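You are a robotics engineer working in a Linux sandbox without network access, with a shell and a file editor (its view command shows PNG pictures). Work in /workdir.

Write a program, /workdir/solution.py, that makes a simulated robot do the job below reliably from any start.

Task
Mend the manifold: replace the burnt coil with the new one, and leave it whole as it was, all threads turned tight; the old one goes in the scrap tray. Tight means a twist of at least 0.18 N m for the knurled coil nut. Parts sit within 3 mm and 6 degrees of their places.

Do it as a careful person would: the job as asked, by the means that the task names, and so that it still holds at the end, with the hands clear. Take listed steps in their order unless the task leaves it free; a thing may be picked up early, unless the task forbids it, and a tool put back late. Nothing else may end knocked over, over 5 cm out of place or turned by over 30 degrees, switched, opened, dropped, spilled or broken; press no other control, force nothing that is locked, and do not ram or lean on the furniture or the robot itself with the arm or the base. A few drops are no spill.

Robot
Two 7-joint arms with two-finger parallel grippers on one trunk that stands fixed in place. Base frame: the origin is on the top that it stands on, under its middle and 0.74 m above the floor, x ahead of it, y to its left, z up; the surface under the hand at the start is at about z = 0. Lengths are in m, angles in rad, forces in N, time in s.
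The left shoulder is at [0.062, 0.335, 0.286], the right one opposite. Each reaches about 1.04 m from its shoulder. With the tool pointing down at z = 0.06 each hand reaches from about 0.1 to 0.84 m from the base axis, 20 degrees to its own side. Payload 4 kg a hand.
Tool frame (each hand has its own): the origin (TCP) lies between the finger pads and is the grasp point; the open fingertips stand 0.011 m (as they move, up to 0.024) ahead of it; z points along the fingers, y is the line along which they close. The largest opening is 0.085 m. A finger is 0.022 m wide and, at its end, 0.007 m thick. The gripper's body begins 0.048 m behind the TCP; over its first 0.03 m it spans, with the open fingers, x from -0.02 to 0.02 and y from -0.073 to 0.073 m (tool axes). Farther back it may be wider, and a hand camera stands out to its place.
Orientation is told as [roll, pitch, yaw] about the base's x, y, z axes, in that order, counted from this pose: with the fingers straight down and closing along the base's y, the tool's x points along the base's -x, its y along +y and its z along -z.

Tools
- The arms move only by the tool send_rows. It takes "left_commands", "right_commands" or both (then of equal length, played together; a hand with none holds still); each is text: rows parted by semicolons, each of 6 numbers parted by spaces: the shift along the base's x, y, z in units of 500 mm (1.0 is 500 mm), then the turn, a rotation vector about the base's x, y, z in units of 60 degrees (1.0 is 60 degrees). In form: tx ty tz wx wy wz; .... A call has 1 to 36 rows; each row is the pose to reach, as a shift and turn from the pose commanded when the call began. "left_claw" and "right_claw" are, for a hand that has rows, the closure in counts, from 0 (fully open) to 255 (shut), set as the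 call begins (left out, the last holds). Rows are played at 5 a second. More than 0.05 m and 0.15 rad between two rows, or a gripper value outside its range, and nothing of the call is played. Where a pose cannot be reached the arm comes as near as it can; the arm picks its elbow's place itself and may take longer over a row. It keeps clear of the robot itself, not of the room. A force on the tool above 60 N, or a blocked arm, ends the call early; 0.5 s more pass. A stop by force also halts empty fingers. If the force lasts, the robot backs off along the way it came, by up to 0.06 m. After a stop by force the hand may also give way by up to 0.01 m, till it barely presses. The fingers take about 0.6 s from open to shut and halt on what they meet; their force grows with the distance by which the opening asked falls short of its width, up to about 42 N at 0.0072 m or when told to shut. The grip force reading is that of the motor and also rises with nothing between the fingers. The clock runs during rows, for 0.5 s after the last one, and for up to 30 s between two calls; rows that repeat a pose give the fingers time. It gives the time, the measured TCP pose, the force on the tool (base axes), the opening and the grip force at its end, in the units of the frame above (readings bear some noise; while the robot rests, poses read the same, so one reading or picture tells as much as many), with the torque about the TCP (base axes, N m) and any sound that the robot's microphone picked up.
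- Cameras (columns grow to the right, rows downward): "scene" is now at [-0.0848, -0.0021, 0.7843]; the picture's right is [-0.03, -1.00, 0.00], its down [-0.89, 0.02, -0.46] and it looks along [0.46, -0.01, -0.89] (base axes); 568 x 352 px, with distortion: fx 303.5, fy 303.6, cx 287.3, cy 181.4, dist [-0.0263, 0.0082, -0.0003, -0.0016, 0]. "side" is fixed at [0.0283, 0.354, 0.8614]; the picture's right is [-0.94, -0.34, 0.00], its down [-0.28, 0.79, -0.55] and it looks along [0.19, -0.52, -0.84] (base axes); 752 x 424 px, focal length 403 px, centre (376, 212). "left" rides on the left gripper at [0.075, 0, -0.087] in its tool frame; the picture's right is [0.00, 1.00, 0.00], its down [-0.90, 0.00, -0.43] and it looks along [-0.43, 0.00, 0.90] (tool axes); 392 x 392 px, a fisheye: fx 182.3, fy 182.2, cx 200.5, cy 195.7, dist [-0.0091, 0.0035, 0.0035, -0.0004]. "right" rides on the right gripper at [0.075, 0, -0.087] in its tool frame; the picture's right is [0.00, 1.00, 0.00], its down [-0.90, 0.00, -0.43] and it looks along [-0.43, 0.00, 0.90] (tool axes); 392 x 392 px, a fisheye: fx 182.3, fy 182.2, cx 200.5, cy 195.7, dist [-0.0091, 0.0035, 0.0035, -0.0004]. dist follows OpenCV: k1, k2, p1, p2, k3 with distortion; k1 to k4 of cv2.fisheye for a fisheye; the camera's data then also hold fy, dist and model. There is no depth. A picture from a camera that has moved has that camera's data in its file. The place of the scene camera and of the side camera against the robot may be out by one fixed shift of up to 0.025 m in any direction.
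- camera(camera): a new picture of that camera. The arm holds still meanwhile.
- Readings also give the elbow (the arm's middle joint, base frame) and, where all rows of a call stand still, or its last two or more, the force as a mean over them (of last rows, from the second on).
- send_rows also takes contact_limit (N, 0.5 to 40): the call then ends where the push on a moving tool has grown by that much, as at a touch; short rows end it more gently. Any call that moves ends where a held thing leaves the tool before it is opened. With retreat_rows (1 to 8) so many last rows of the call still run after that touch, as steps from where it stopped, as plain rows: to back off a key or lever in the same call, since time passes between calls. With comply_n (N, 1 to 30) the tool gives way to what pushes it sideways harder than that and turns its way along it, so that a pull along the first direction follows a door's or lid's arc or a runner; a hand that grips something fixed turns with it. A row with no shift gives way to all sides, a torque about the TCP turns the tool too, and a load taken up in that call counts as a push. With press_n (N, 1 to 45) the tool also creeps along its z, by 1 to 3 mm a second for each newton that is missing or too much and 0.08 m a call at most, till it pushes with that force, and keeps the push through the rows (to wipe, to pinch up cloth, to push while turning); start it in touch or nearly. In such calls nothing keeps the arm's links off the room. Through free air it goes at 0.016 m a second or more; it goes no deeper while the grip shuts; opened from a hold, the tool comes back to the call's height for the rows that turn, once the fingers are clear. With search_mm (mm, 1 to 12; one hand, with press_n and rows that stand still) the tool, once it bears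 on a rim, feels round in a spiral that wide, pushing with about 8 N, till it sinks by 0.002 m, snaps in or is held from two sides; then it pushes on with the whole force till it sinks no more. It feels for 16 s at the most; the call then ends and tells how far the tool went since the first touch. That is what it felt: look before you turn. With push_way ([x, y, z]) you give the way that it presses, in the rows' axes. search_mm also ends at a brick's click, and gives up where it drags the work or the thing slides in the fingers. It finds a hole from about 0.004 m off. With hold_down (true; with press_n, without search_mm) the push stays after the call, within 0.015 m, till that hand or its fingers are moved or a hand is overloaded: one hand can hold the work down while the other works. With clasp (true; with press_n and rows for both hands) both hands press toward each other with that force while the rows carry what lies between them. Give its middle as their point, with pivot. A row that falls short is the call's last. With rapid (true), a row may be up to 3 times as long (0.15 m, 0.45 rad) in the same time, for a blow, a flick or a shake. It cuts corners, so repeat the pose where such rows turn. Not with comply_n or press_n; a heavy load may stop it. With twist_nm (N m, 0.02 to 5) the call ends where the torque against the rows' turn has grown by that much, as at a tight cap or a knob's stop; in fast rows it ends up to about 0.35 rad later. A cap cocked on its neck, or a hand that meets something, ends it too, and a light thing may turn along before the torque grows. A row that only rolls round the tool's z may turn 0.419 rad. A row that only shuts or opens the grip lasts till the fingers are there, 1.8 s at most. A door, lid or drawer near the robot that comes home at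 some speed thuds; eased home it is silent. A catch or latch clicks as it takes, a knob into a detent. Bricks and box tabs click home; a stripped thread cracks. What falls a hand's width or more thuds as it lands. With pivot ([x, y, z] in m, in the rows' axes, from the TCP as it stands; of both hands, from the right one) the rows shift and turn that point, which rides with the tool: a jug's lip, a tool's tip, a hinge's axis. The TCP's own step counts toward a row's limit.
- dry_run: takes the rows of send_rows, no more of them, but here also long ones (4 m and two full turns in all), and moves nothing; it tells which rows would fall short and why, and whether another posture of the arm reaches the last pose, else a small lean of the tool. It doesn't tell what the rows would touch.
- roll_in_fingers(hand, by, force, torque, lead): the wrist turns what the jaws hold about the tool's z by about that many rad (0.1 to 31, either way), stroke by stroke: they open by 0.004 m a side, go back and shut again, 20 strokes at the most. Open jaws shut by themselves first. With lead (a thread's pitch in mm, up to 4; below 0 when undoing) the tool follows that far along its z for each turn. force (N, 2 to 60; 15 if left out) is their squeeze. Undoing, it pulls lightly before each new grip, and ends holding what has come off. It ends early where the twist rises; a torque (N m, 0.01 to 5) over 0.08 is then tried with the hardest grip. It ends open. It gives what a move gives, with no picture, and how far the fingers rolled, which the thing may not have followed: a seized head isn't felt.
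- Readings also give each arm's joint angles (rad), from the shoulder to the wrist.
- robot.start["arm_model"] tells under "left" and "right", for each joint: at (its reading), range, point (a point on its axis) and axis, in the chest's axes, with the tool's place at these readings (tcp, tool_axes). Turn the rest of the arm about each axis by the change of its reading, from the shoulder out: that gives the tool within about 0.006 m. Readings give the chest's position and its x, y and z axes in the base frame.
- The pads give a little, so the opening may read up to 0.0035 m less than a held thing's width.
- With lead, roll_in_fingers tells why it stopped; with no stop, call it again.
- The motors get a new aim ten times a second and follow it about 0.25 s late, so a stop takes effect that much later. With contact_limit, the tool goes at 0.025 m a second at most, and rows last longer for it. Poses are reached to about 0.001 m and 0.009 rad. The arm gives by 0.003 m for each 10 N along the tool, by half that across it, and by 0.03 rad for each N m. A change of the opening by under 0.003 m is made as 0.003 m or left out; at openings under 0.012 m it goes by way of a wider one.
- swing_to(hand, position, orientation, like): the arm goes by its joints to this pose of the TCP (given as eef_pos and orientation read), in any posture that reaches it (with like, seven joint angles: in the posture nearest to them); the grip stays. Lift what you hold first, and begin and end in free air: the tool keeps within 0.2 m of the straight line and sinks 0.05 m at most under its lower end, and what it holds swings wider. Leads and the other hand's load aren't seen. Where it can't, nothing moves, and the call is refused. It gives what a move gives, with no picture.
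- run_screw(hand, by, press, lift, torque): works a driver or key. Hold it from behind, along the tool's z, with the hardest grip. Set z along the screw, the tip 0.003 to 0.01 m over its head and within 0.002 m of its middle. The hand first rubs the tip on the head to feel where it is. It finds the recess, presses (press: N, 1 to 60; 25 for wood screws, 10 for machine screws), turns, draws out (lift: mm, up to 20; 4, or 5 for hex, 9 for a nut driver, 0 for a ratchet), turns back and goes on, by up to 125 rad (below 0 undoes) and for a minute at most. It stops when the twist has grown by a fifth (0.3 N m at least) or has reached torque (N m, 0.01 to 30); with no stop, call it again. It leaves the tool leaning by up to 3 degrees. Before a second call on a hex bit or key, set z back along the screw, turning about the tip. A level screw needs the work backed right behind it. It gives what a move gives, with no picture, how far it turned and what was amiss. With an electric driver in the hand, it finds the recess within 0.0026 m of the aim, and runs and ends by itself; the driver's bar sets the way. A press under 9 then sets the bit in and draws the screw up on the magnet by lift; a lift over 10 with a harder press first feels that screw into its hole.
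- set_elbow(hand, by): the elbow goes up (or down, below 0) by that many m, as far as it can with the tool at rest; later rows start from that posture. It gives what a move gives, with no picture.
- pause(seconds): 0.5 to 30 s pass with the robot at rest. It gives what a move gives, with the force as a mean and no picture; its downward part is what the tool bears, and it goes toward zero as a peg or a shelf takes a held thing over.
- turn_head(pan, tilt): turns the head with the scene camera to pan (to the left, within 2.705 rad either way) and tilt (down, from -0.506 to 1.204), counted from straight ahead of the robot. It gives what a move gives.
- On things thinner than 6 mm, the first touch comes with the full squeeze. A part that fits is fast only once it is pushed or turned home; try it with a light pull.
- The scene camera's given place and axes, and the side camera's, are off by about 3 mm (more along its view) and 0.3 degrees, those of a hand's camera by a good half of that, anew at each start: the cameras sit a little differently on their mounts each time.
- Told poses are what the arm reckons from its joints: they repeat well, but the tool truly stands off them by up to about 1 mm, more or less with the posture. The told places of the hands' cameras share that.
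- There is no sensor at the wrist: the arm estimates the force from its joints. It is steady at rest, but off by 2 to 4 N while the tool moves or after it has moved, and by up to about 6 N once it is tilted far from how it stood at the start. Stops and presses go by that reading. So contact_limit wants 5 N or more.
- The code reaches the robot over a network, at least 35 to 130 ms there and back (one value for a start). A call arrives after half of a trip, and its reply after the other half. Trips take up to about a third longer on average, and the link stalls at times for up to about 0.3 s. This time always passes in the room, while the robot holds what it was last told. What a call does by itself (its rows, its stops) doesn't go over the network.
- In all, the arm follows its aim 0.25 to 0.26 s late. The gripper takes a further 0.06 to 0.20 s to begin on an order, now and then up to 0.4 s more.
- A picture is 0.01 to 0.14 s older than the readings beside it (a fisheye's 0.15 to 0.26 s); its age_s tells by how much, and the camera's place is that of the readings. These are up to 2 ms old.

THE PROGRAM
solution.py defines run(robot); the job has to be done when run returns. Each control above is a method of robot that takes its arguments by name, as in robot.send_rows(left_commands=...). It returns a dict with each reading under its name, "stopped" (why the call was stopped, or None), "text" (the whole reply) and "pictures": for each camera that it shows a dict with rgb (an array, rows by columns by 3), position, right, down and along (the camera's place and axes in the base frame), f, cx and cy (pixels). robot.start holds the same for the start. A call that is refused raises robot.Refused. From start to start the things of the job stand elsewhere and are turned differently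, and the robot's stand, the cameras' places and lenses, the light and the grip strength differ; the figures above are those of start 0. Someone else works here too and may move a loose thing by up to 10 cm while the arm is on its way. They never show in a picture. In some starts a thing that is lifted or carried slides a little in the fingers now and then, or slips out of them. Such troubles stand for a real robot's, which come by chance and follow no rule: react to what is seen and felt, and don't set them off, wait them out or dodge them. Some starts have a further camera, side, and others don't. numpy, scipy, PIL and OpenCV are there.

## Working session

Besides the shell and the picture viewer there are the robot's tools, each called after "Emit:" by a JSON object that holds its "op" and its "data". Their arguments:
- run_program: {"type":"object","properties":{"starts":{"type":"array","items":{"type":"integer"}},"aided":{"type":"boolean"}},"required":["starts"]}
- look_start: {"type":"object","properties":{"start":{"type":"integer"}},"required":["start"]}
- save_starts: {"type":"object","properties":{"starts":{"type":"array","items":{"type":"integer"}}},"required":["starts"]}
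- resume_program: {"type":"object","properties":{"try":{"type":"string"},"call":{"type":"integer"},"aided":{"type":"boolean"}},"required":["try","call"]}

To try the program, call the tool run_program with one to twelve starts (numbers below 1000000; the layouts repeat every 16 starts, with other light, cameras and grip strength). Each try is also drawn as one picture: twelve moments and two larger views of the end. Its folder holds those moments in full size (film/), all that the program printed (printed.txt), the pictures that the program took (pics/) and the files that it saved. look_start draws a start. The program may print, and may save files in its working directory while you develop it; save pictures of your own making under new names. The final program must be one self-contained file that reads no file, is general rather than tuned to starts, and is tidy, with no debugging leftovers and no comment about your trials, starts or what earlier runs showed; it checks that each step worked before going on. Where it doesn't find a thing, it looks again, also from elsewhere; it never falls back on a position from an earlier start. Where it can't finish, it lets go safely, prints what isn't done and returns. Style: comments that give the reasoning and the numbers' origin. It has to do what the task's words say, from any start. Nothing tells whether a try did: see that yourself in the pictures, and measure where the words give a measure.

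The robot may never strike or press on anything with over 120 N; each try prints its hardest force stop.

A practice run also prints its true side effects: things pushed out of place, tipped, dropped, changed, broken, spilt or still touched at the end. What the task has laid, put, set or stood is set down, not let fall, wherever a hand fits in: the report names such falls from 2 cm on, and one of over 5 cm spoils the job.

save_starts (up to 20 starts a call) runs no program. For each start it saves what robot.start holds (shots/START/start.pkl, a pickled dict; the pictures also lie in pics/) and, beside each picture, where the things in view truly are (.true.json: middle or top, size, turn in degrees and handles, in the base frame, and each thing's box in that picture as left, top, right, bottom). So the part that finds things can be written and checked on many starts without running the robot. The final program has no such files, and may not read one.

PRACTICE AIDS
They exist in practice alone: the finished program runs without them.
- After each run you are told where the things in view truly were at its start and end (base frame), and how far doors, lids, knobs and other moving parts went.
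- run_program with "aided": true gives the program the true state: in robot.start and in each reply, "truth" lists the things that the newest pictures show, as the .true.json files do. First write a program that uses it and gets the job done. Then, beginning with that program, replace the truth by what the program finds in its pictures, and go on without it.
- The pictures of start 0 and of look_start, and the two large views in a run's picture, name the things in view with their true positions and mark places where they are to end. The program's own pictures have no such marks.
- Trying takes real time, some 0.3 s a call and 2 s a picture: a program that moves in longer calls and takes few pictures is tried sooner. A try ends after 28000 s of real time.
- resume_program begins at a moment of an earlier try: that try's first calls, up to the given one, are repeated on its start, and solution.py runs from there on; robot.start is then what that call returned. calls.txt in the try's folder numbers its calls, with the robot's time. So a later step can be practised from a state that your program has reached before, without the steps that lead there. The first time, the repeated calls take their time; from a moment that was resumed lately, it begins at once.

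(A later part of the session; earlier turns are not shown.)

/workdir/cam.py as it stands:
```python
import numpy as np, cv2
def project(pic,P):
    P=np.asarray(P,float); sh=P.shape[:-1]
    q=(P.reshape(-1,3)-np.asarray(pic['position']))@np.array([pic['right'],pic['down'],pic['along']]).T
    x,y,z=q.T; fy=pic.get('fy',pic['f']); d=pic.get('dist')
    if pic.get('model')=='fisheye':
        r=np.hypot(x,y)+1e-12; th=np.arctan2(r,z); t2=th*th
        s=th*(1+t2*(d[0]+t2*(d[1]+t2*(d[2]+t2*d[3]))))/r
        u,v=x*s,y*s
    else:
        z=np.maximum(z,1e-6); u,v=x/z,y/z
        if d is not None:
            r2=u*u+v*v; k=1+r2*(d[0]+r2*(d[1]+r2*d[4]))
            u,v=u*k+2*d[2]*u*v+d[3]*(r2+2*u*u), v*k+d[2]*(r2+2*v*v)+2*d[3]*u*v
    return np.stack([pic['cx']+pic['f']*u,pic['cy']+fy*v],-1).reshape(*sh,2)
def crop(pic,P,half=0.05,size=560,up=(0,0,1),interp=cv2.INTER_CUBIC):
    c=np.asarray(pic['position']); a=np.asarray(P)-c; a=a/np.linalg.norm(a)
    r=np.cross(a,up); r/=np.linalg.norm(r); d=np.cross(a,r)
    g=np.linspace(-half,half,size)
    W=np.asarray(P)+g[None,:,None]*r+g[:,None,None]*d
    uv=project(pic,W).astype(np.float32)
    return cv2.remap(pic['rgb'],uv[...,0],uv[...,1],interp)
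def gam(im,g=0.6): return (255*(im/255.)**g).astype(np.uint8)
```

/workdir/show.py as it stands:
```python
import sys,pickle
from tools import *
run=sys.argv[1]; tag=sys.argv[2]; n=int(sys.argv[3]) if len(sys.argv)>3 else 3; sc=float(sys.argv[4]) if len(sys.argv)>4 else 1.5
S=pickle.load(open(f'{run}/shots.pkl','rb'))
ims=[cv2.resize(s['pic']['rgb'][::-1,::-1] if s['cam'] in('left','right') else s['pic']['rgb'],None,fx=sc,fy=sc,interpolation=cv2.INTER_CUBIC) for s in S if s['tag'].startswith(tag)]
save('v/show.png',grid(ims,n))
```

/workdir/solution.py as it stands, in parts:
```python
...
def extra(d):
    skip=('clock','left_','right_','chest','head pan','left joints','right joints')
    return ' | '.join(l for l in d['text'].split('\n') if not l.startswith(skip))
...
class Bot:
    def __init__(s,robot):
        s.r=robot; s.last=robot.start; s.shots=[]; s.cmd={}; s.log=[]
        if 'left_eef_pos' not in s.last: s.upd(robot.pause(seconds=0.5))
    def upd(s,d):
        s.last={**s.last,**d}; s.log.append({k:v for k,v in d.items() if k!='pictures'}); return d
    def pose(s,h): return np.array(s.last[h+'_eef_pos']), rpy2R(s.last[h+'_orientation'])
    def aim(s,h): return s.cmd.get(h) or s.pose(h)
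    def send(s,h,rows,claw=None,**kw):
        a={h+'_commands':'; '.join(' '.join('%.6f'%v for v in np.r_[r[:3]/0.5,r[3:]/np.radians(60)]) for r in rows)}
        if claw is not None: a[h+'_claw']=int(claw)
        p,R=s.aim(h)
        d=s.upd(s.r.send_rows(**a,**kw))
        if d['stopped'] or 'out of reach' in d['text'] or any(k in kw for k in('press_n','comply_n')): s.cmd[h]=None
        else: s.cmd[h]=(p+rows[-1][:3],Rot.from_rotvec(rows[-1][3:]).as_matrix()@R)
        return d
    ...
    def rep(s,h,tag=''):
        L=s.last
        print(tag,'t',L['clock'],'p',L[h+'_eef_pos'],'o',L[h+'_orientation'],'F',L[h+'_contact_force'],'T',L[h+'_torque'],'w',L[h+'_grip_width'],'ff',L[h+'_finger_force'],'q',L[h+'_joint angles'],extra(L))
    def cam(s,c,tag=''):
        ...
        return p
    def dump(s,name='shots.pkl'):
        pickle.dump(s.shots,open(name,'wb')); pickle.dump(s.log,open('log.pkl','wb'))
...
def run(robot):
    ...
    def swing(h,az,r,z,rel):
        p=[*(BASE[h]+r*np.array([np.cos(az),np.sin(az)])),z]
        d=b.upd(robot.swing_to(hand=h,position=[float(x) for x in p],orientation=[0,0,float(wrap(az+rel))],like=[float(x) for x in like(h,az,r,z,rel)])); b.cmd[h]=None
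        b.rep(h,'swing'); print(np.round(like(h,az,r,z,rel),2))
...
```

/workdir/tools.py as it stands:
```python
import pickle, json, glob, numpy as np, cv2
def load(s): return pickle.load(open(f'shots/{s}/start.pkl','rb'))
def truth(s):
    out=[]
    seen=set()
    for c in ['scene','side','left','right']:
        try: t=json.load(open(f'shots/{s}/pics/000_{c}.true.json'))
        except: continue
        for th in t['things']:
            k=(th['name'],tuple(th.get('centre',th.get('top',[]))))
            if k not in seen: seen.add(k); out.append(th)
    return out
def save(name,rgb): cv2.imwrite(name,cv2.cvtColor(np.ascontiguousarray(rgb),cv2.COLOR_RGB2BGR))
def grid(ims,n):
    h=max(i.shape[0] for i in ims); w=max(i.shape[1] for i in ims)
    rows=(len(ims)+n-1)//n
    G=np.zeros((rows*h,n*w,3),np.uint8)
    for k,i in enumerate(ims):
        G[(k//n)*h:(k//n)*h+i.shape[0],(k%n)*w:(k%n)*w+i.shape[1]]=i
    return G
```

```bash
cd /workdir; cat > dev/lib2.py <<'E'
import numpy as np, cv2, pickle, time
from scipy.spatial.transform import Rotation as Rot
UP=np.array([0,0,1.]); TOOL_DOWN=np.diag([-1.,1.,-1.])
def rot(v): return Rot.from_rotvec(v).as_matrix()
def rotvec(R): return Rot.from_matrix(R).as_rotvec()
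def wrap(a): return (a+np.pi)%(2*np.pi)-np.pi
def unit(a): return np.array([np.cos(a),np.sin(a),0.])
def tool(yaw,lean=(0,0,0)): return rot(lean)@rot(UP*yaw)@TOOL_DOWN
def split(R):
    ax=np.cross(-UP,R[:,2]); s=np.linalg.norm(ax)
    lean=ax/max(s,1e-9)*np.arctan2(s,-R[2,2])
    F=rot(-lean)@R@TOOL_DOWN
    return np.arctan2(F[1,0],F[0,0]),lean
def extra(d):
    skip=('clock','left_','right_','chest','head pan','left joints','right joints')
    return ' | '.join(l for l in d['text'].split('\n') if not l.startswith(skip))
class World:
    def __init__(s,robot):
        s.robot=robot; s.last=dict(robot.start); s.shots=[]; s.log=[]; s.T={}; s.n=0
        if 'left_eef_pos' not in s.last: s.call('pause',seconds=0.5)
        s.seen(robot.start)
        s.arm={h:Arm(s,h) for h in('left','right')}
    def seen(s,d):
        for t in d.get('truth') or []:
            if 'centre' in t: s.T[t['name']]=t
    def call(s,name,**kw):
        d=getattr(s.robot,name)(**kw); s.n+=1
        if name!='dry_run':
            s.last.update(d); s.seen(d)
            s.log.append(dict(n=s.n,call=name,kw={k:v for k,v in kw.items() if 'commands' not in k},**{k:v for k,v in d.items() if k!='pictures'}))
        return d
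    def cam(s,c,tag=''):
        d=s.call('camera',camera=c); p=d['pictures'][c]
        s.shots.append(dict(tag=tag,cam=c,pic=p,n=s.n,truth=d.get('truth'),read={k:v for k,v in s.last.items() if k not in('pictures','truth','arm_model')}))
        return p
    def dump(s):
        pickle.dump(s.shots,open('shots.pkl','wb')); pickle.dump(s.log,open('log.pkl','wb'))
class Arm:
    def __init__(s,w,side):
        s.w=w; s.side=side; s.sign=1 if side=='left' else -1; s.base=np.array([0.06,0.33*s.sign,0])
    def get(s,k): return s.w.last[s.side+'_'+k]
    @property
    def p(s): return np.array(s.get('eef_pos'))
    @property
    def R(s): return Rot.from_euler('xyz',s.get('orientation')).as_matrix()@TOOL_DOWN
    def polar(s,p): d=np.asarray(p)[:2]-s.base[:2]; return np.hypot(*d),np.arctan2(d[1],d[0])
    def at(s,r,az,z): return s.base+r*unit(az)+z*UP
    def rel(s,p,R): return (split(R)[0]-s.polar(p-0.3095*R[:,2])[1])%(2*np.pi)
    def like(s,p,R):
        w=p-0.3095*R[:,2]; r,az=s.polar(w); a,c=0.4208,0.3143; dz=w[2]-0.286; rel=s.rel(p,R)
        q4=np.arccos(np.clip((r*r+dz*dz-a*a-c*c)/(2*a*c),-1,1)); q2=np.arctan2(r,dz)-np.arctan2(c*np.sin(q4),a+c*np.cos(q4))
        return [float(x) for x in(-s.sign*az,q2,0,q4,0,np.pi-q2-q4,s.sign*(np.pi-rel))]
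    def swing(s,p,R):
        return s.w.call('swing_to',hand=s.side,position=[float(x) for x in p],orientation=[float(x) for x in Rot.from_matrix(R@TOOL_DOWN).as_euler('xyz')],like=s.like(p,R))
    def text(s,poses,p0,R0):
        rows=[]; prev=np.zeros(3)
        for p,R in poses:
            v=rotvec(R@R0.T); n=np.linalg.norm(v)
            if n>1e-6:
                alt=v*(1-2*np.pi/n)
                if np.linalg.norm(alt-prev)<np.linalg.norm(v-prev): v=alt
            prev=v; rows.append(' '.join('%.6f'%x for x in np.r_[(p-p0)/0.5,v/np.radians(60)]))
        return {s.side+'_commands':'; '.join(rows)}
    def path(s,stops,step=0.04,turn=0.13):
        out=[]; p0,R0=s.p,s.R
        for p1,R1 in stops:
            (y0,l0),(y1,l1)=split(R0),split(R1)
            az0,az1=(s.polar(p-0.3095*R[:,2])[1] for p,R in((p0,R0),(p1,R1)))
            dy=s.rel(p1,R1)-s.rel(p0,R0)+az1-az0
            if abs(wrap(dy))<0.2: dy=wrap(dy)
            n=int(np.ceil(max(np.linalg.norm(p1-p0)/step,np.hypot(dy,np.linalg.norm(l1-l0))/turn,1)))
            out+=[(p0+(p1-p0)*t,tool(y0+dy*t,l0+(l1-l0)*t)) for t in np.arange(1,n+1)/n]
            p0,R0=p1,R1
        return out
    def play(s,poses,**kw):
        p0,R0=s.p,s.R
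        for k in range(0,len(poses),36):
            part=poses[k:k+36]
            d=s.w.call('send_rows',**s.text(part,p0,R0),**kw)
            if d['stopped'] or 'out of reach' in d['text']: break
            p0,R0=part[-1]
        return d
    def go(s,*stops,step=0.04,turn=0.13,**kw): return s.play(s.path(stops,step,turn),**kw)
    def dry(s,*stops):
        try: return s.w.call('dry_run',**s.text(s.path(stops,0.5,0.8),s.p,s.R))['text']
        except s.w.robot.Refused as e: return 'refused '+str(e)
    def can(s,*stops): return 'every row' in s.dry(*stops)
    def grip(s,w,hold=2): return s.play([(s.p,s.R)]*hold,**{s.side+'_claw':int(round(np.clip((0.085-w)/0.085*255,0,255)))})
    def rep(s,tag=''):
        g=s.get
        print(tag,s.side[0],'#%d'%s.w.n,'t',s.w.last['clock'],'p',g('eef_pos'),'o',g('orientation'),'F',g('contact_force'),'T',g('torque'),'w',g('grip_width'),'q',np.round(g('joint angles'),2).tolist(),extra(s.w.last))
E
cat > dev/p13.py <<'E'
def run(robot):
    w=World(robot); L,Rr=w.arm['left'],w.arm['right']
    t0=time.time()
    try: body(w,L,Rr)
    finally: w.dump()
def body(w,L,Rr):
    for a in(L,Rr): a.go((np.r_[a.p[:2],0.42],a.R))
    for a in(L,Rr):
        az=a.sign*0.9; a.swing(a.at(0.38,az,0.42),tool(az+np.pi)); w.cam(a.side,'survey1')
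    w.call('turn_head',pan=0.0,tilt=1.15); w.cam('scene','survey1')
    for a in(L,Rr):
        az=a.sign*1.6; a.swing(a.at(0.48,az,0.42),tool(az+np.pi)); w.cam(a.side,'survey2')
    w.cam('scene','survey2')
    m=w.T['manifold base']; my=np.radians(m['yaw']); st=np.array(m['centre'])-0.042*unit(my); st[2]=0
    c=w.T['new coil']; cp=np.array(c['centre']); cy=np.radians(c['yaw'])
    for a in(Rr,L):
        az=-a.sign*0.9; a.swing(a.at(0.36,az,0.42),tool(az+np.pi)); a.rep('ready'); w.cam(a.side,'survey3')
        # grasp scan
        res=[]
        g=np.r_[cp[:2],cp[2]+0.02]
        if 0.12<a.polar(cp)[0]<0.8:
          for lean in (0,10,20,30,40):
            for k in range(4):
              yaw=cy+np.pi/2*(k+1)
              for j in (range(8) if lean else [0]):
                R=tool(yaw,unit(yaw+j*np.pi/4)*np.radians(lean))
                g=cp-0.02*R[:,2]
                if a.can((g-0.14*R[:,2],R),(g,R)): res.append((lean,k,j))
            if len(res)>=4: break
        print('GRASP',a.side,'r %.2f'%a.polar(cp)[0],res)
        if res:
            lean,k,j=res[0]; yaw=cy+np.pi/2*(k+1); R=tool(yaw,unit(yaw+j*np.pi/4)*np.radians(lean)); g=cp-0.02*R[:,2]
            a.go((g-0.2*R[:,2],R)); a.rep('coil hi'); w.cam(a.side,'coil hi')
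            a.go((g-0.06*R[:,2],R)); a.rep('coil lo'); w.cam(a.side,'coil lo')
            a.go((g-0.2*R[:,2],R))
        if a is L:
            psi=my+np.pi/2
            for dy in(0,np.pi/2,np.pi,1.5*np.pi):
                R=tool(psi+dy)
                if a.can((st+UP*0.3,R),(st+UP*0.15,R)):
                    if a.p[2]>0.2: a.go((st+UP*0.25,R)); w.cam(a.side,'man hi')
                    a.go((st+UP*0.16,R)); a.rep('man'); w.cam(a.side,'man lo')
            a.go((a.p+UP*0.1,a.R))
        a.go((a.at(0.36,az,0.42),tool(az+np.pi))); a.rep('back')
        if a is Rr: az=a.sign*1.6; a.swing(a.at(0.48,az,0.42),tool(az+np.pi))
    w.cam('scene','end')
    print('coil',c['centre'],'->',w.T['new coil']['centre'],'man',m['centre'],'->',w.T['manifold base']['centre'])
E
cat dev/lib2.py dev/p13.py > solution.py
```

```text
(no output)
```

Emit:
{"op": "run_program", "data": {"starts": [0,9,1,7], "aided": true}}

```text
start 0: the program ran to its end; ended at 83 s after 77 calls; force stops 0; side effects: none; picture: runs/016_start0/film.png
truly, at the start (base frame, m): manifold base middle [0.248, -0.085, 0.052], turned -67.0 degrees; new coil middle [0.092, 0.227, 0.022], turned 87.0 degrees; blue coil middle [0.262, -0.124, 0.06], turned -67.0 degrees; knurled coil nut middle [0.232, -0.046, 0.084], turned -67.0 degrees; drain elbow middle [0.238, -0.043, 0.103], turned -67.0 degrees; knurled coil nut middle [0.264, -0.124, 0.084], turned -67.0 degrees; drain elbow middle [0.27, -0.121, 0.103], turned -67.0 degrees; burnt coil middle [0.23, -0.047, 0.06], turned -67.0 degrees; scrap top [0.221, -0.277, 0.004], turned -95.0 degrees; manifold leaflet middle [0.493, -0.056, 0.133], turned -88.0 degrees; scrap tray middle [0.221, -0.277, 0.015], turned -95.0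 degrees
truly, at the end (base frame, m): manifold base middle [0.248, -0.085, 0.052], turned -67.0 degrees; new coil middle [0.092, 0.227, 0.022], turned 87.0 degrees; blue coil middle [0.262, -0.124, 0.06], turned -67.0 degrees; knurled coil nut middle [0.232, -0.046, 0.084], turned -67.0 degrees; drain elbow middle [0.238, -0.043, 0.103], turned -67.0 degrees; knurled coil nut middle [0.264, -0.124, 0.084], turned -67.0 degrees; drain elbow middle [0.27, -0.121, 0.103], turned -67.0 degrees; burnt coil middle [0.23, -0.047, 0.06], turned -67.0 degrees; scrap top [0.221, -0.277, 0.004], turned -95.0 degrees; manifold leaflet middle [0.493, -0.056, 0.133], turned -88.0 degrees; spare coil board middle [0.167, 0.167, 0.004], turned -76.0 degrees
ready r #14 t 32.6 p [0.2836, -0.0478, 0.4199] o [0.002, 0.002, -2.24] F [0.3, 0.4, -1.4] T [0.04, -0.2, -0.02] w 0.0851 q [0.8, 0.11, -0.11, 1.38, 0.01, 1.65, -0.01] 
GRASP right r 0.56 [(10, 3, 0), (10, 3, 5), (10, 3, 6), (10, 3, 7)]
coil hi r #52 t 39.9 p [0.1305, 0.2256, 0.2394] o [0.173, 0.002, 1.513] F [0.6, -0.5, -1.7] T [0.1, -0.09, 0.08] w 0.0851 q [1.47, 0.67, 0.24, 1.14, -0.32, 1.4, -2.84] 
coil lo r #54 t 41.5 p [0.1053, 0.2252, 0.0998] o [0.174, -0.002, 1.517] F [-0.5, -0.3, 0.2] T [0.17, -0.26, 0.02] w 0.0851 q [1.5, 0.8, 0.2, 1.38, -0.37, 1.04, -2.78] 
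back r #57 t 47.6 p [0.2832, -0.0486, 0.4191] o [-0.001, -0.004, -2.239] F [-2.1, 0.5, -2.0] T [-0.03, -0.35, -0.01] w 0.0851 q [0.84, 0.11, -0.07, 1.38, 0.01, 1.65, -0.0] 
ready l #59 t 61.6 p [0.2838, 0.0483, 0.4199] o [0.005, 0.0, 2.243] F [0.5, 1.2, 0.5] T [-0.24, 0.15, 0.17] w 0.0851 q [0.86, 0.11, -0.04, 1.38, 0.0, 1.65, 0.0] 
GRASP left r 0.11 []
man l #64 t 66.6 p [0.2322, -0.0461, 0.1603] o [-0.002, 0.0, 0.402] F [-0.7, 0.9, 0.9] T [-0.23, -0.21, 0.24] w 0.0851 q [0.9, 0.44, -0.32, 1.83, 0.18, 0.89, 1.43] 
man l #67 t 70.0 p [0.2315, -0.0466, 0.16] o [0.002, 0.002, 1.978] F [0.0, 0.6, -0.2] T [-0.15, -0.07, 0.17] w 0.0851 q [1.19, 0.42, 0.07, 1.84, -0.04, 0.88, 0.06] 
man l #70 t 73.3 p [0.2314, -0.0457, 0.1605] o [-0.002, 0.0, -2.74] F [1.3, 1.0, 0.1] T [-0.1, 0.07, 0.12] w 0.0851 q [1.48, 0.44, 0.46, 1.86, -0.24, 0.91, -1.3] 
man l #73 t 76.8 p [0.232, -0.0468, 0.1594] o [0.0, -0.002, -1.171] F [-1.8, 4.2, 0.8] T [-0.64, -0.35, 0.03] w 0.0851 q [1.76, 0.53, 0.9, 1.87, -0.5, 0.98, -2.61] 
back l #76 t 83.2 p [0.2831, 0.0472, 0.4199] o [-0.003, 0.007, 2.236] F [-0.3, -1.3, 0.7] T [0.09, -0.05, 0.15] w 0.0851 q [1.4, 0.1, 0.57, 1.4, -0.05, 1.65, 0.08] 
coil [0.092, 0.227, 0.022] -> [0.092, 0.227, 0.022] man [0.248, -0.085, 0.052] -> [0.248, -0.085, 0.052]

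start 9: the program ran to its end; ended at 68 s after 99 calls; force stops 0; side effects: none; picture: runs/016_start9/film.png
truly, at the start (base frame, m): manifold base middle [0.218, -0.352, 0.052], turned -80.0 degrees; new coil middle [0.064, -0.239, 0.022], turned 106.0 degrees; blue coil middle [0.224, -0.394, 0.06], turned -80.0 degrees; knurled coil nut middle [0.211, -0.311, 0.084], turned -80.0 degrees; drain elbow middle [0.218, -0.31, 0.103], turned -80.0 degrees; knurled coil nut middle [0.226, -0.394, 0.084], turned -80.0 degrees; drain elbow middle [0.233, -0.392, 0.103], turned -80.0 degrees; burnt coil middle [0.209, -0.311, 0.06], turned -80.0 degrees; scrap top [0.097, -0.565, 0.004], turned -125.0 degrees; manifold leaflet middle [0.443, -0.481, 0.133], turned -92.0 degrees; display bezel middle [0.269, 0.105, 0.013], turned -90.0 degrees; scrap tray middle [0.097, -0.565, 0.015], turned -125.0 degrees; panel dial middle [0.229, 0.07, 0.017], turned -90.0 degrees; fascia middle [0.341, 0.2, 0.02], turned -90.0 degrees
truly, at the end (base frame, m): manifold base middle [0.218, -0.352, 0.052], turned -80.0 degrees; new coil middle [0.064, -0.239, 0.022], turned 106.0 degrees; blue coil middle [0.224, -0.394, 0.06], turned -80.0 degrees; knurled coil nut middle [0.211, -0.311, 0.084], turned -80.0 degrees; drain elbow middle [0.218, -0.31, 0.103], turned -80.0 degrees; knurled coil nut middle [0.226, -0.394, 0.084], turned -80.0 degrees; drain elbow middle [0.233, -0.392, 0.103], turned -80.0 degrees; burnt coil middle [0.209, -0.311, 0.06], turned -80.0 degrees; scrap top [0.097, -0.565, 0.004], turned -125.0 degrees; panel dial middle [0.229, 0.07, 0.017], turned -90.0 degrees; display bezel middle [0.269, 0.105, 0.013], turned -90.0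 degrees; trim ring middle [0.181, 0.07, 0.018], turned -90.0 degrees; panel dial middle [0.229, 0.14, 0.017], turned -90.0 degrees; panel dial rack middle [0.221, 0.105, 0.009], turned -90.0 degrees; trim ring middle [0.181, 0.14, 0.018], turned -90.0 degrees; fascia middle [0.341, 0.2, 0.02], turned -90.0 degrees
ready r #14 t 32.1 p [0.2839, -0.0483, 0.4199] o [0.002, -0.002, -2.245] F [-2.7, -0.5, -0.1] T [0.1, -0.25, 0.01] w 0.0851 q [0.81, 0.12, -0.1, 1.38, 0.01, 1.65, -0.01] 
GRASP right r 0.09 []
back r #16 t 32.9 p [0.284, -0.0472, 0.42] o [0.002, 0.0, -2.236] F [-2.3, -1.4, 0.6] T [0.19, -0.26, 0.11] w 0.0851 q [0.81, 0.12, -0.1, 1.37, 0.01, 1.65, -0.01] 
ready l #18 t 47.0 p [0.2832, 0.048, 0.4195] o [-0.005, -0.001, 2.241] F [0.2, -0.1, 0.3] T [0.18, 0.13, 0.1] w 0.0851 q [0.81, 0.12, -0.11, 1.38, 0.02, 1.65, -0.01] 
GRASP left r 0.57 [(10, 1, 5), (10, 1, 6), (20, 1, 4), (20, 1, 5), (20, 1, 6), (20, 1, 7)]
coil hi l #88 t 57.1 p [0.0832, -0.2064, 0.2397] o [-0.118, -0.122, -1.286] F [-0.5, -1.1, -1.0] T [0.1, -0.16, 0.05] w 0.0851 q [1.05, 0.6, -0.72, 1.42, 0.35, 1.1, 2.66] 
coil lo l #90 t 58.6 p [0.0705, -0.2261, 0.1004] o [-0.12, -0.124, -1.284] F [-1.0, -1.2, 1.0] T [0.27, -0.05, 0.01] w 0.0851 q [1.15, 0.79, -0.6, 1.56, 0.48, 0.78, 2.54] 
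back l #98 t 67.5 p [0.2837, 0.0482, 0.4197] o [0.002, 0.0, 2.243] F [-0.2, -0.8, 0.4] T [0.19, -0.04, 0.02] w 0.0851 q [0.79, 0.12, -0.12, 1.38, 0.01, 1.65, -0.01] 
coil [0.064, -0.239, 0.022] -> [0.064, -0.239, 0.022] man [0.218, -0.352, 0.052] -> [0.218, -0.352, 0.052]

start 1: the program ran to its end; ended at 91 s after 86 calls; force stops 0; side effects: none; picture: runs/016_start1/film.png
truly, at the start (base frame, m): manifold base middle [0.164, 0.083, 0.052], turned -109.0 degrees; new coil middle [0.232, 0.331, 0.026], turned -58.0 degrees; blue coil middle [0.149, 0.044, 0.06], turned -109.0 degrees; knurled coil nut middle [0.178, 0.123, 0.084], turned -109.0 degrees; drain elbow middle [0.185, 0.12, 0.103], turned -109.0 degrees; knurled coil nut middle [0.15, 0.044, 0.084], turned -109.0 degrees; drain elbow middle [0.157, 0.041, 0.103], turned -109.0 degrees; burnt coil middle [0.176, 0.123, 0.06], turned -109.0 degrees; scrap top [0.198, -0.159, 0.004], turned -101.0 degrees; manifold leaflet middle [0.466, -0.061, 0.133], turned -93.0 degrees; display bezel middle [0.319, 0.555, 0.013], turned -90.0 degrees; panel dial middle [0.279, 0.52, 0.017], turned -90.0 degrees; fascia middle [0.391, 0.65, 0.02], turned -90.0 degrees; scrap tray middle [0.198, -0.159, 0.015], turned -101.0 degrees; panel dial rack middle [0.271, 0.555, 0.009], turned -90.0 degrees; panel dial middle [0.279, 0.59, 0.017], turned -90.0 degrees
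truly, at the end (base frame, m): manifold base middle [0.164, 0.083, 0.052], turned -109.0 degrees; new coil middle [0.232, 0.331, 0.026], turned -58.0 degrees; blue coil middle [0.149, 0.044, 0.06], turned -109.0 degrees; knurled coil nut middle [0.178, 0.123, 0.084], turned -109.0 degrees; drain elbow middle [0.185, 0.12, 0.103], turned -109.0 degrees; knurled coil nut middle [0.15, 0.044, 0.084], turned -109.0 degrees; drain elbow middle [0.157, 0.041, 0.103], turned -109.0 degrees; burnt coil middle [0.176, 0.123, 0.06], turned -109.0 degrees; scrap top [0.198, -0.159, 0.004], turned -101.0 degrees; manifold leaflet middle [0.466, -0.061, 0.133], turned -93.0 degrees
ready r #14 t 31.8 p [0.2836, -0.0474, 0.4201] o [0.002, -0.002, -2.239] F [0.0, -1.7, -0.5] T [0.21, 0.07, 0.24] w 0.0851 q [0.8, 0.12, -0.11, 1.37, 0.01, 1.66, -0.01] 
GRASP right r 0.68 [(0, 0, 0), (0, 1, 0), (0, 2, 0), (0, 3, 0)]
coil hi r #20 t 37.5 p [0.2326, 0.3301, 0.2459] o [-0.002, 0.001, 0.555] F [1.0, -1.7, 0.3] T [0.32, 0.22, 0.26] w 0.0851 q [1.3, 1.17, -0.45, 0.08, 0.44, 1.9, 2.36] 
coil lo r #22 t 39.1 p [0.2314, 0.3312, 0.1068] o [-0.004, 0.001, 0.555] F [1.7, -1.1, 0.4] T [0.15, 0.27, 0.13] w 0.0851 q [1.19, 1.14, -0.47, 0.65, 0.43, 1.42, 2.22] 
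back r #25 t 47.1 p [0.2837, -0.0484, 0.4205] o [0.003, -0.003, -2.241] F [1.2, -1.6, -0.6] T [0.08, 0.13, 0.17] w 0.0851 q [0.86, 0.12, -0.05, 1.37, 0.01, 1.66, -0.0] 
ready l #27 t 61.3 p [0.2837, 0.0485, 0.4201] o [0.002, 0.0, 2.243] F [-0.1, -0.8, -0.5] T [0.19, 0.14, 0.0] w 0.0851 q [0.87, 0.11, -0.03, 1.38, 0.0, 1.65, 0.0] 
GRASP left r 0.17 [(10, 1, 0), (10, 1, 7), (10, 2, 5), (10, 2, 6), (10, 3, 3), (10, 3, 4)]
coil hi l #65 t 66.2 p [0.2652, 0.3506, 0.2428] o [0.173, 0.004, 2.127] F [-1.1, -0.3, -0.7] T [-0.04, -0.22, 0.09] w 0.0851 q [0.38, -0.06, 0.55, 2.15, -0.04, 1.2, 1.2] 
coil lo l #67 t 67.7 p [0.2438, 0.3378, 0.1048] o [0.178, -0.002, 2.128] F [0.4, -0.5, -1.2] T [0.09, 0.11, -0.05] w 0.0851 q [0.33, 0.26, 0.59, 2.48, -0.33, 0.64, 1.56] 
man l #73 t 75.0 p [0.1775, 0.1226, 0.16] o [0.0, 0.005, -0.326] F [-0.7, 0.1, 0.1] T [0.13, -0.07, 0.03] w 0.0851 q [1.09, 0.07, 0.05, 2.35, -0.01, 0.73, 2.44] 
man l #76 t 78.4 p [0.1779, 0.1227, 0.16] o [0.0, -0.004, 1.238] F [0.8, -0.9, -0.3] T [0.22, 0.09, 0.03] w 0.0851 q [1.15, 0.07, 0.11, 2.35, -0.01, 0.72, 0.87] 
man l #79 t 82.5 p [0.1775, 0.1232, 0.1598] o [0.002, 0.002, 2.807] F [-1.4, -1.0, -0.4] T [0.21, -0.16, 0.07] w 0.0851 q [1.36, 0.06, 0.33, 2.36, -0.03, 0.72, -0.67] 
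man l #82 t 85.8 p [0.1777, 0.1226, 0.16] o [-0.004, 0.002, -1.897] F [-0.4, 1.4, -0.5] T [-0.29, -0.05, 0.08] w 0.0851 q [1.4, 0.07, 0.38, 2.35, -0.04, 0.73, -2.24] 
back l #85 t 90.9 p [0.2845, 0.0477, 0.4198] o [0.0, 0.0, 2.241] F [0.0, -1.4, -0.2] T [0.14, 0.09, -0.02] w 0.0851 q [1.44, 0.12, 0.64, 1.4, -0.07, 1.66, 0.09] 
coil [0.232, 0.331, 0.026] -> [0.232, 0.331, 0.026] man [0.164, 0.083, 0.052] -> [0.164, 0.083, 0.052]

start 7: the program ran to its end; ended at 89 s after 84 calls; force stops 0; side effects: none; picture: runs/016_start7/film.png
truly, at the start (base frame, m): manifold base middle [0.228, -0.33, 0.052], turned -54.0 degrees; new coil middle [0.139, -0.153, 0.026], turned -142.0 degrees; blue coil middle [0.252, -0.365, 0.06], turned -54.0 degrees; knurled coil nut middle [0.203, -0.296, 0.084], turned -54.0 degrees; drain elbow middle [0.209, -0.292, 0.103], turned -54.0 degrees; knurled coil nut middle [0.253, -0.364, 0.084], turned -54.0 degrees; drain elbow middle [0.259, -0.36, 0.103], turned -54.0 degrees; burnt coil middle [0.202, -0.298, 0.06], turned -54.0 degrees; scrap top [0.165, -0.583, 0.004], turned -60.0 degrees; manifold leaflet middle [0.492, -0.263, 0.133], turned -106.0 degrees; scrap tray middle [0.165, -0.583, 0.015], turned -60.0 degrees; panel dial middle [0.279, 0.12, 0.017], turned -90.0 degrees; display bezel middle [0.319, 0.155, 0.013], turned -90.0 degrees
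truly, at the end (base frame, m): manifold base middle [0.228, -0.33, 0.052], turned -54.0 degrees; new coil middle [0.139, -0.153, 0.026], turned -142.0 degrees; blue coil middle [0.252, -0.365, 0.06], turned -54.0 degrees; knurled coil nut middle [0.203, -0.296, 0.084], turned -54.0 degrees; drain elbow middle [0.209, -0.292, 0.103], turned -54.0 degrees; knurled coil nut middle [0.253, -0.364, 0.084], turned -54.0 degrees; drain elbow middle [0.259, -0.36, 0.103], turned -54.0 degrees; burnt coil middle [0.202, -0.298, 0.06], turned -54.0 degrees; scrap top [0.165, -0.583, 0.004], turned -60.0 degrees; panel dial middle [0.279, 0.12, 0.017], turned -90.0 degrees; trim ring middle [0.231, 0.12, 0.018], turned -90.0 degrees; display bezel middle [0.319, 0.155, 0.013], turned -90.0 degrees; panel dial middle [0.279, 0.19, 0.017], turned -90.0 degrees; panel dial rack middle [0.271, 0.155, 0.009], turned -90.0 degrees; trim ring middle [0.231, 0.19, 0.018], turned -90.0 degrees
ready r #14 t 32.2 p [0.2836, -0.0478, 0.4198] o [0.002, 0.002, -2.237] F [1.2, -0.3, 0.4] T [0.03, 0.1, 0.19] w 0.085 q [0.8, 0.12, -0.12, 1.38, 0.02, 1.65, -0.01] 
GRASP right r 0.19 [(10, 0, 4), (10, 0, 5), (10, 0, 6), (10, 1, 2), (10, 1, 3), (10, 1, 4), (10, 2, 0), (10, 2, 1), (10, 3, 0), (10, 3, 6), (10, 3, 7)]
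coil hi r #52 t 38.3 p [0.1691, -0.1301, 0.2426] o [-0.175, -0.002, -0.907] F [-0.4, 0.1, -0.5] T [0.02, -0.04, 0.09] w 0.085 q [0.77, 0.02, -0.23, 2.08, -0.05, 1.21, 1.26] 
coil lo r #54 t 39.8 p [0.1497, -0.144, 0.1051] o [-0.179, -0.005, -0.908] F [-1.6, -0.4, 0.4] T [0.01, -0.32, 0.06] w 0.085 q [0.91, 0.29, -0.14, 2.39, -0.04, 0.64, 1.22] 
back r #57 t 44.1 p [0.2841, -0.0478, 0.4191] o [-0.002, -0.005, -2.25] F [-0.9, 0.1, -2.4] T [-0.02, -0.19, 0.09] w 0.085 q [0.83, 0.12, -0.08, 1.37, 0.01, 1.66, -0.01] 
ready l #59 t 58.2 p [0.2832, 0.0477, 0.42] o [-0.002, -0.002, 2.245] F [0.7, -3.0, 1.2] T [0.53, 0.31, 0.19] w 0.085 q [0.86, 0.11, -0.05, 1.38, 0.01, 1.66, -0.01] 
GRASP left r 0.49 [(0, 0, 0), (0, 1, 0), (0, 2, 0), (0, 3, 0)]
coil hi l #65 t 65.0 p [0.1396, -0.1531, 0.2472] o [0.0, 0.002, -0.911] F [-0.2, -2.2, -1.0] T [0.47, 0.22, 0.23] w 0.085 q [1.03, 0.56, -0.63, 1.41, 0.33, 1.28, 2.37] 
coil lo l #67 t 66.5 p [0.1387, -0.1525, 0.1054] o [0.002, 0.003, -0.911] F [0.6, -2.8, 0.3] T [0.58, 0.2, 0.16] w 0.085 q [1.06, 0.73, -0.56, 1.63, 0.46, 0.93, 2.26] 
man l #74 t 76.3 p [0.2047, -0.2959, 0.1601] o [0.003, 0.002, 2.199] F [1.1, -2.9, -0.9] T [0.4, 0.34, 0.03] w 0.085 q [1.38, 0.92, 0.11, 0.88, -0.09, 1.35, -0.35] 
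man l #77 t 79.8 p [0.2016, -0.2963, 0.1605] o [0.004, 0.0, -2.51] F [1.6, -2.8, -0.1] T [0.62, 0.2, 0.19] w 0.085 q [1.5, 0.93, 0.42, 0.89, -0.34, 1.37, -1.81] 
man l #80 t 85.1 p [0.2045, -0.2959, 0.1597] o [-0.003, 0.0, 0.982] F [-0.9, -2.1, 0.0] T [0.44, 0.05, 0.04] w 0.085 q [1.28, 0.93, -0.16, 0.87, 0.13, 1.34, 0.75] left hand out of reach, approached as far as the arm can: row 23 (row 23: the arm would meet the other arm; short by 0.0 m and 0.14 rad)
back l #83 t 89.2 p [0.2837, 0.0494, 0.4202] o [0.0, 0.0, 2.243] F [-1.6, -3.4, -2.0] T [0.65, 0.08, 0.03] w 0.085 q [0.98, 0.11, 0.1, 1.38, -0.01, 1.65, 0.02] 
coil [0.139, -0.153, 0.026] -> [0.139, -0.153, 0.026] man [0.228, -0.33, 0.052] -> [0.228, -0.33, 0.052]
```

```bash
cd /workdir; ls runs
```

```text
002_start0
003_start0
004_start0
005_start0
006_start0
007_start0
008_start0
009_start0
010_start0
011_start0
013_start9
014_start9
015_start0
016_start0
016_start1
016_start7
016_start9
```

```bash
cd /workdir; python3 show.py runs/016_start9 survey 4 1.0; cp v/show.png v/a.png; python3 - <<'E'
import pickle
from tools import *
from cam import *
ims=[]
for s in (0,9,1,7):
    S=pickle.load(open(f'runs/016_start{s}/shots.pkl','rb'))
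    for x in S:
        if x['tag']=='coil lo':
            c=[t for t in x['truth'] if t['name']=='new coil'][0]['centre']
            ims.append(crop(x['pic'],c,0.045,450))
save('v/b.png',grid(ims,3))
E
```

```text
(no output)
```

View /workdir/v/a.png

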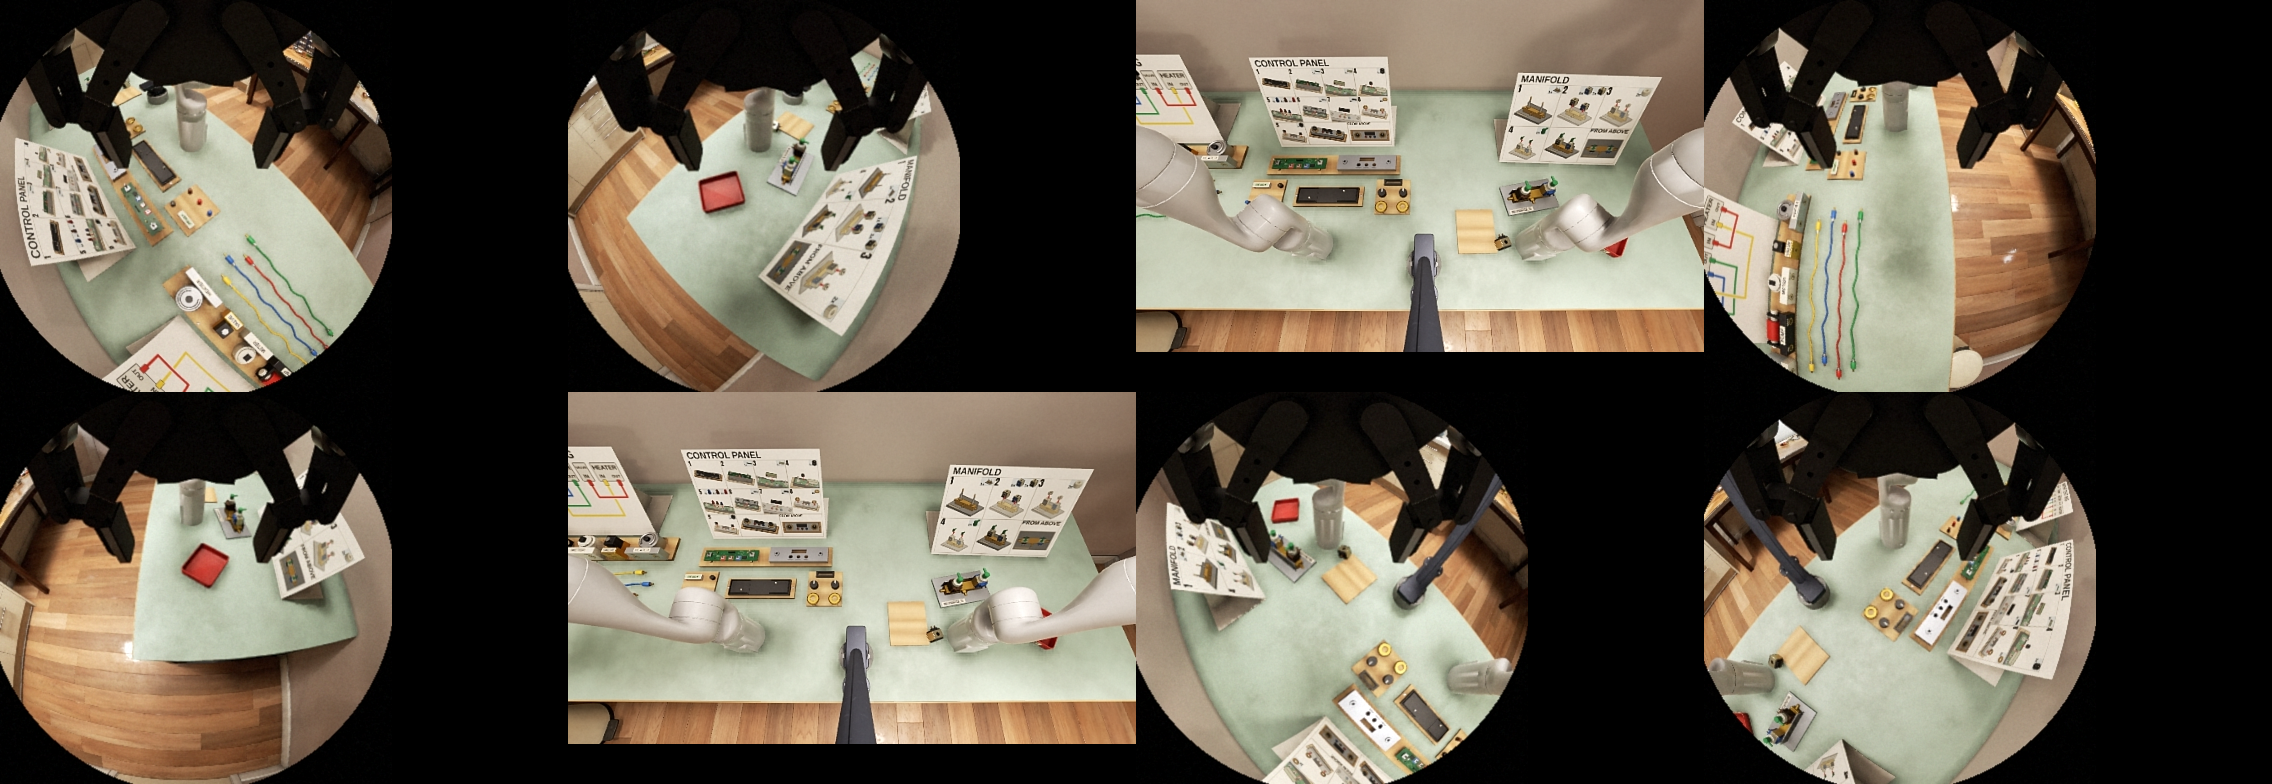

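View /workdir/v/b.png

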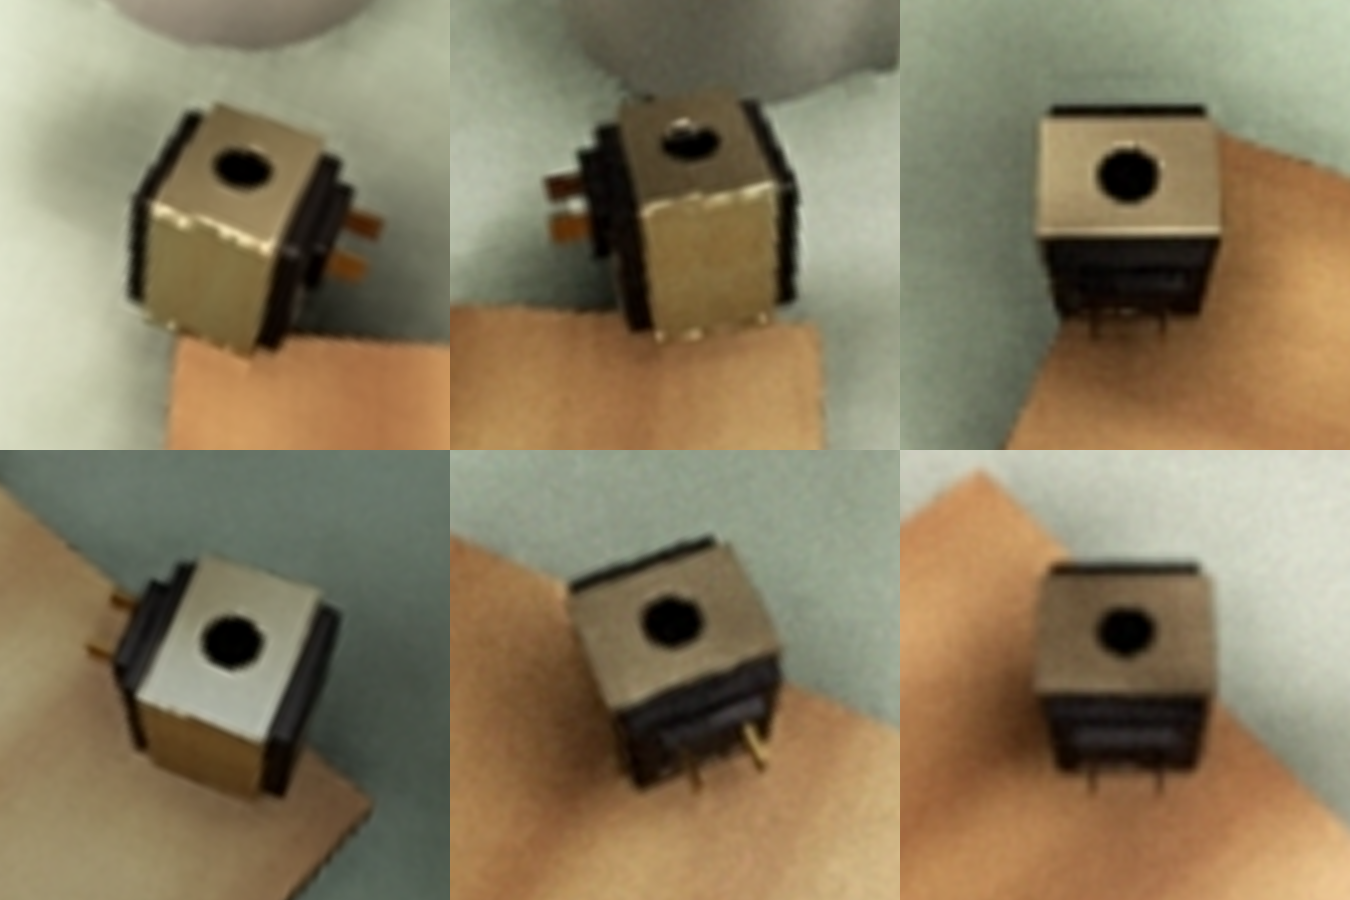

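```bash
cd /workdir; cat > dev/t_free.py <<'E'
import sys; sys.path.insert(0,'.')
import pickle
from tools import *
from cam import *
CELL=0.004
xs=np.arange(0.5,-0.12,-CELL); ys=np.arange(0.75,-0.85,-CELL)
G=np.stack([*np.meshgrid(xs,ys,indexing='ij'),np.zeros((len(xs),len(ys)))],-1)
def ortho(pic,z=0):
    P=G+[0,0,z]; uv=project(pic,P).astype(np.float32)
    im=cv2.remap(pic['rgb'],uv[...,0],uv[...,1],cv2.INTER_LINEAR)
    return im
def free(pic):
    im=cv2.GaussianBlur(ortho(pic).astype(np.float32),(0,0),1.0)
    L=np.log(im+8); lum=L.mean(-1); ch=L-lum[...,None]
    green=ch[...,1]-ch[...,0]
    core=(G[...,0]>0)&(G[...,0]<0.35)&(np.abs(G[...,1])<0.4)&(lum>np.log(60))
    g=np.hypot(cv2.Sobel(lum,-1,1,0),cv2.Sobel(lum,-1,0,1))/8
    ref=np.median(ch[core&(g<0.01)],0)
    d=np.linalg.norm(ch-ref,axis=-1)
    return im.astype(np.uint8),(d<0.06)&(g<0.03)&(lum>np.log(50)),ref
ims=[]
for s in (0,9,1,7):
    S=pickle.load(open(f'runs/016_start{s}/shots.pkl','rb'))
    for x in S:
        if (x['tag'],x['cam']) in (('survey2','scene'),('survey2','right'),('survey3','left')):
            im,f,ref=free(x['pic']); print(s,x['cam'],ref.round(3))
            im=im.copy(); im[f]=(im[f]*0.5+np.array([0,0,127])).astype(np.uint8); ims.append(cv2.resize(im,None,fx=1.5,fy=1.5))
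save('v/a.png',grid(ims,3))
import glob,os
for s in sorted(int(os.path.basename(d)) for d in glob.glob('shots/*')):
    p=load(s)['pictures']['scene']; im,f,ref=free(p); print(s,ref.round(2),end='; ')
E
python3 dev/t_free.py
```

```text
0 right [ 0.032  0.04  -0.081]
0 scene [ 0.02   0.037 -0.056]
0 left [-0.001  0.042 -0.041]
9 right [ 0.004  0.042 -0.046]
9 scene [ 0.018  0.041 -0.06 ]
9 left [ 0.018  0.04  -0.058]
1 right [ 0.005  0.059 -0.069]
1 scene [-0.007  0.047 -0.04 ]
1 left [-0.046  0.049 -0.003]
7 right [-0.001  0.041 -0.04 ]
7 scene [-0.045  0.032  0.013]
7 left [ 0.022  0.026 -0.05 ]
0 [ 0.02  0.04 -0.06]; 1 [-0.01  0.05 -0.04]; 2 [ 0.02  0.03 -0.04]; 3 [ 0.03  0.05 -0.08]; 4 [ 0.02  0.04 -0.07]; 5 [-0.02  0.04 -0.02]; 6 [ 0.05  0.04 -0.08]; 7 [-0.05  0.04  0.01]; 8 [ 0.01  0.04 -0.05]; 9 [ 0.02  0.05 -0.06]; 10 [-0.02  0.05 -0.03]; 11 [ 0.01  0.04 -0.05]; 12 [ 0.04  0.04 -0.07]; 13 [ 0.02  0.03 -0.06]; 14 [ 0.03  0.04 -0.08]; 15 [ 0.04  0.04 -0.09]; 16 [ 0.01  0.04 -0.05]; 17 [-0.01  0.04 -0.02]; 18 [-0.02  0.05 -0.02]; 19 [ 0.04  0.04 -0.09]; 20 [ 0.02  0.04 -0.06]; 25 [-0.    0.05 -0.05]; 32 [ 0.05  0.04 -0.1 ]; 41 [ 0.02  0.05 -0.06]; 48 [ 0.01  0.03 -0.03]; 57 [ 0.01  0.06 -0.08]; 100 [ 0.02  0.04 -0.06]; 101 [ 0.03  0.04 -0.07]; 102 [ 0.03  0.06 -0.09]; 103 [ 0.01  0.07 -0.08]; 104 [ 0.01  0.04 -0.05]; 105 [ 0.04  0.06 -0.1 ]; 106 [ 0.02  0.05 -0.06]; 107 [ 0.02  0.05 -0.07]; 108 [ 0.04  0.05 -0.09]; 109 [ 0.02  0.04 -0.07]; 
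```

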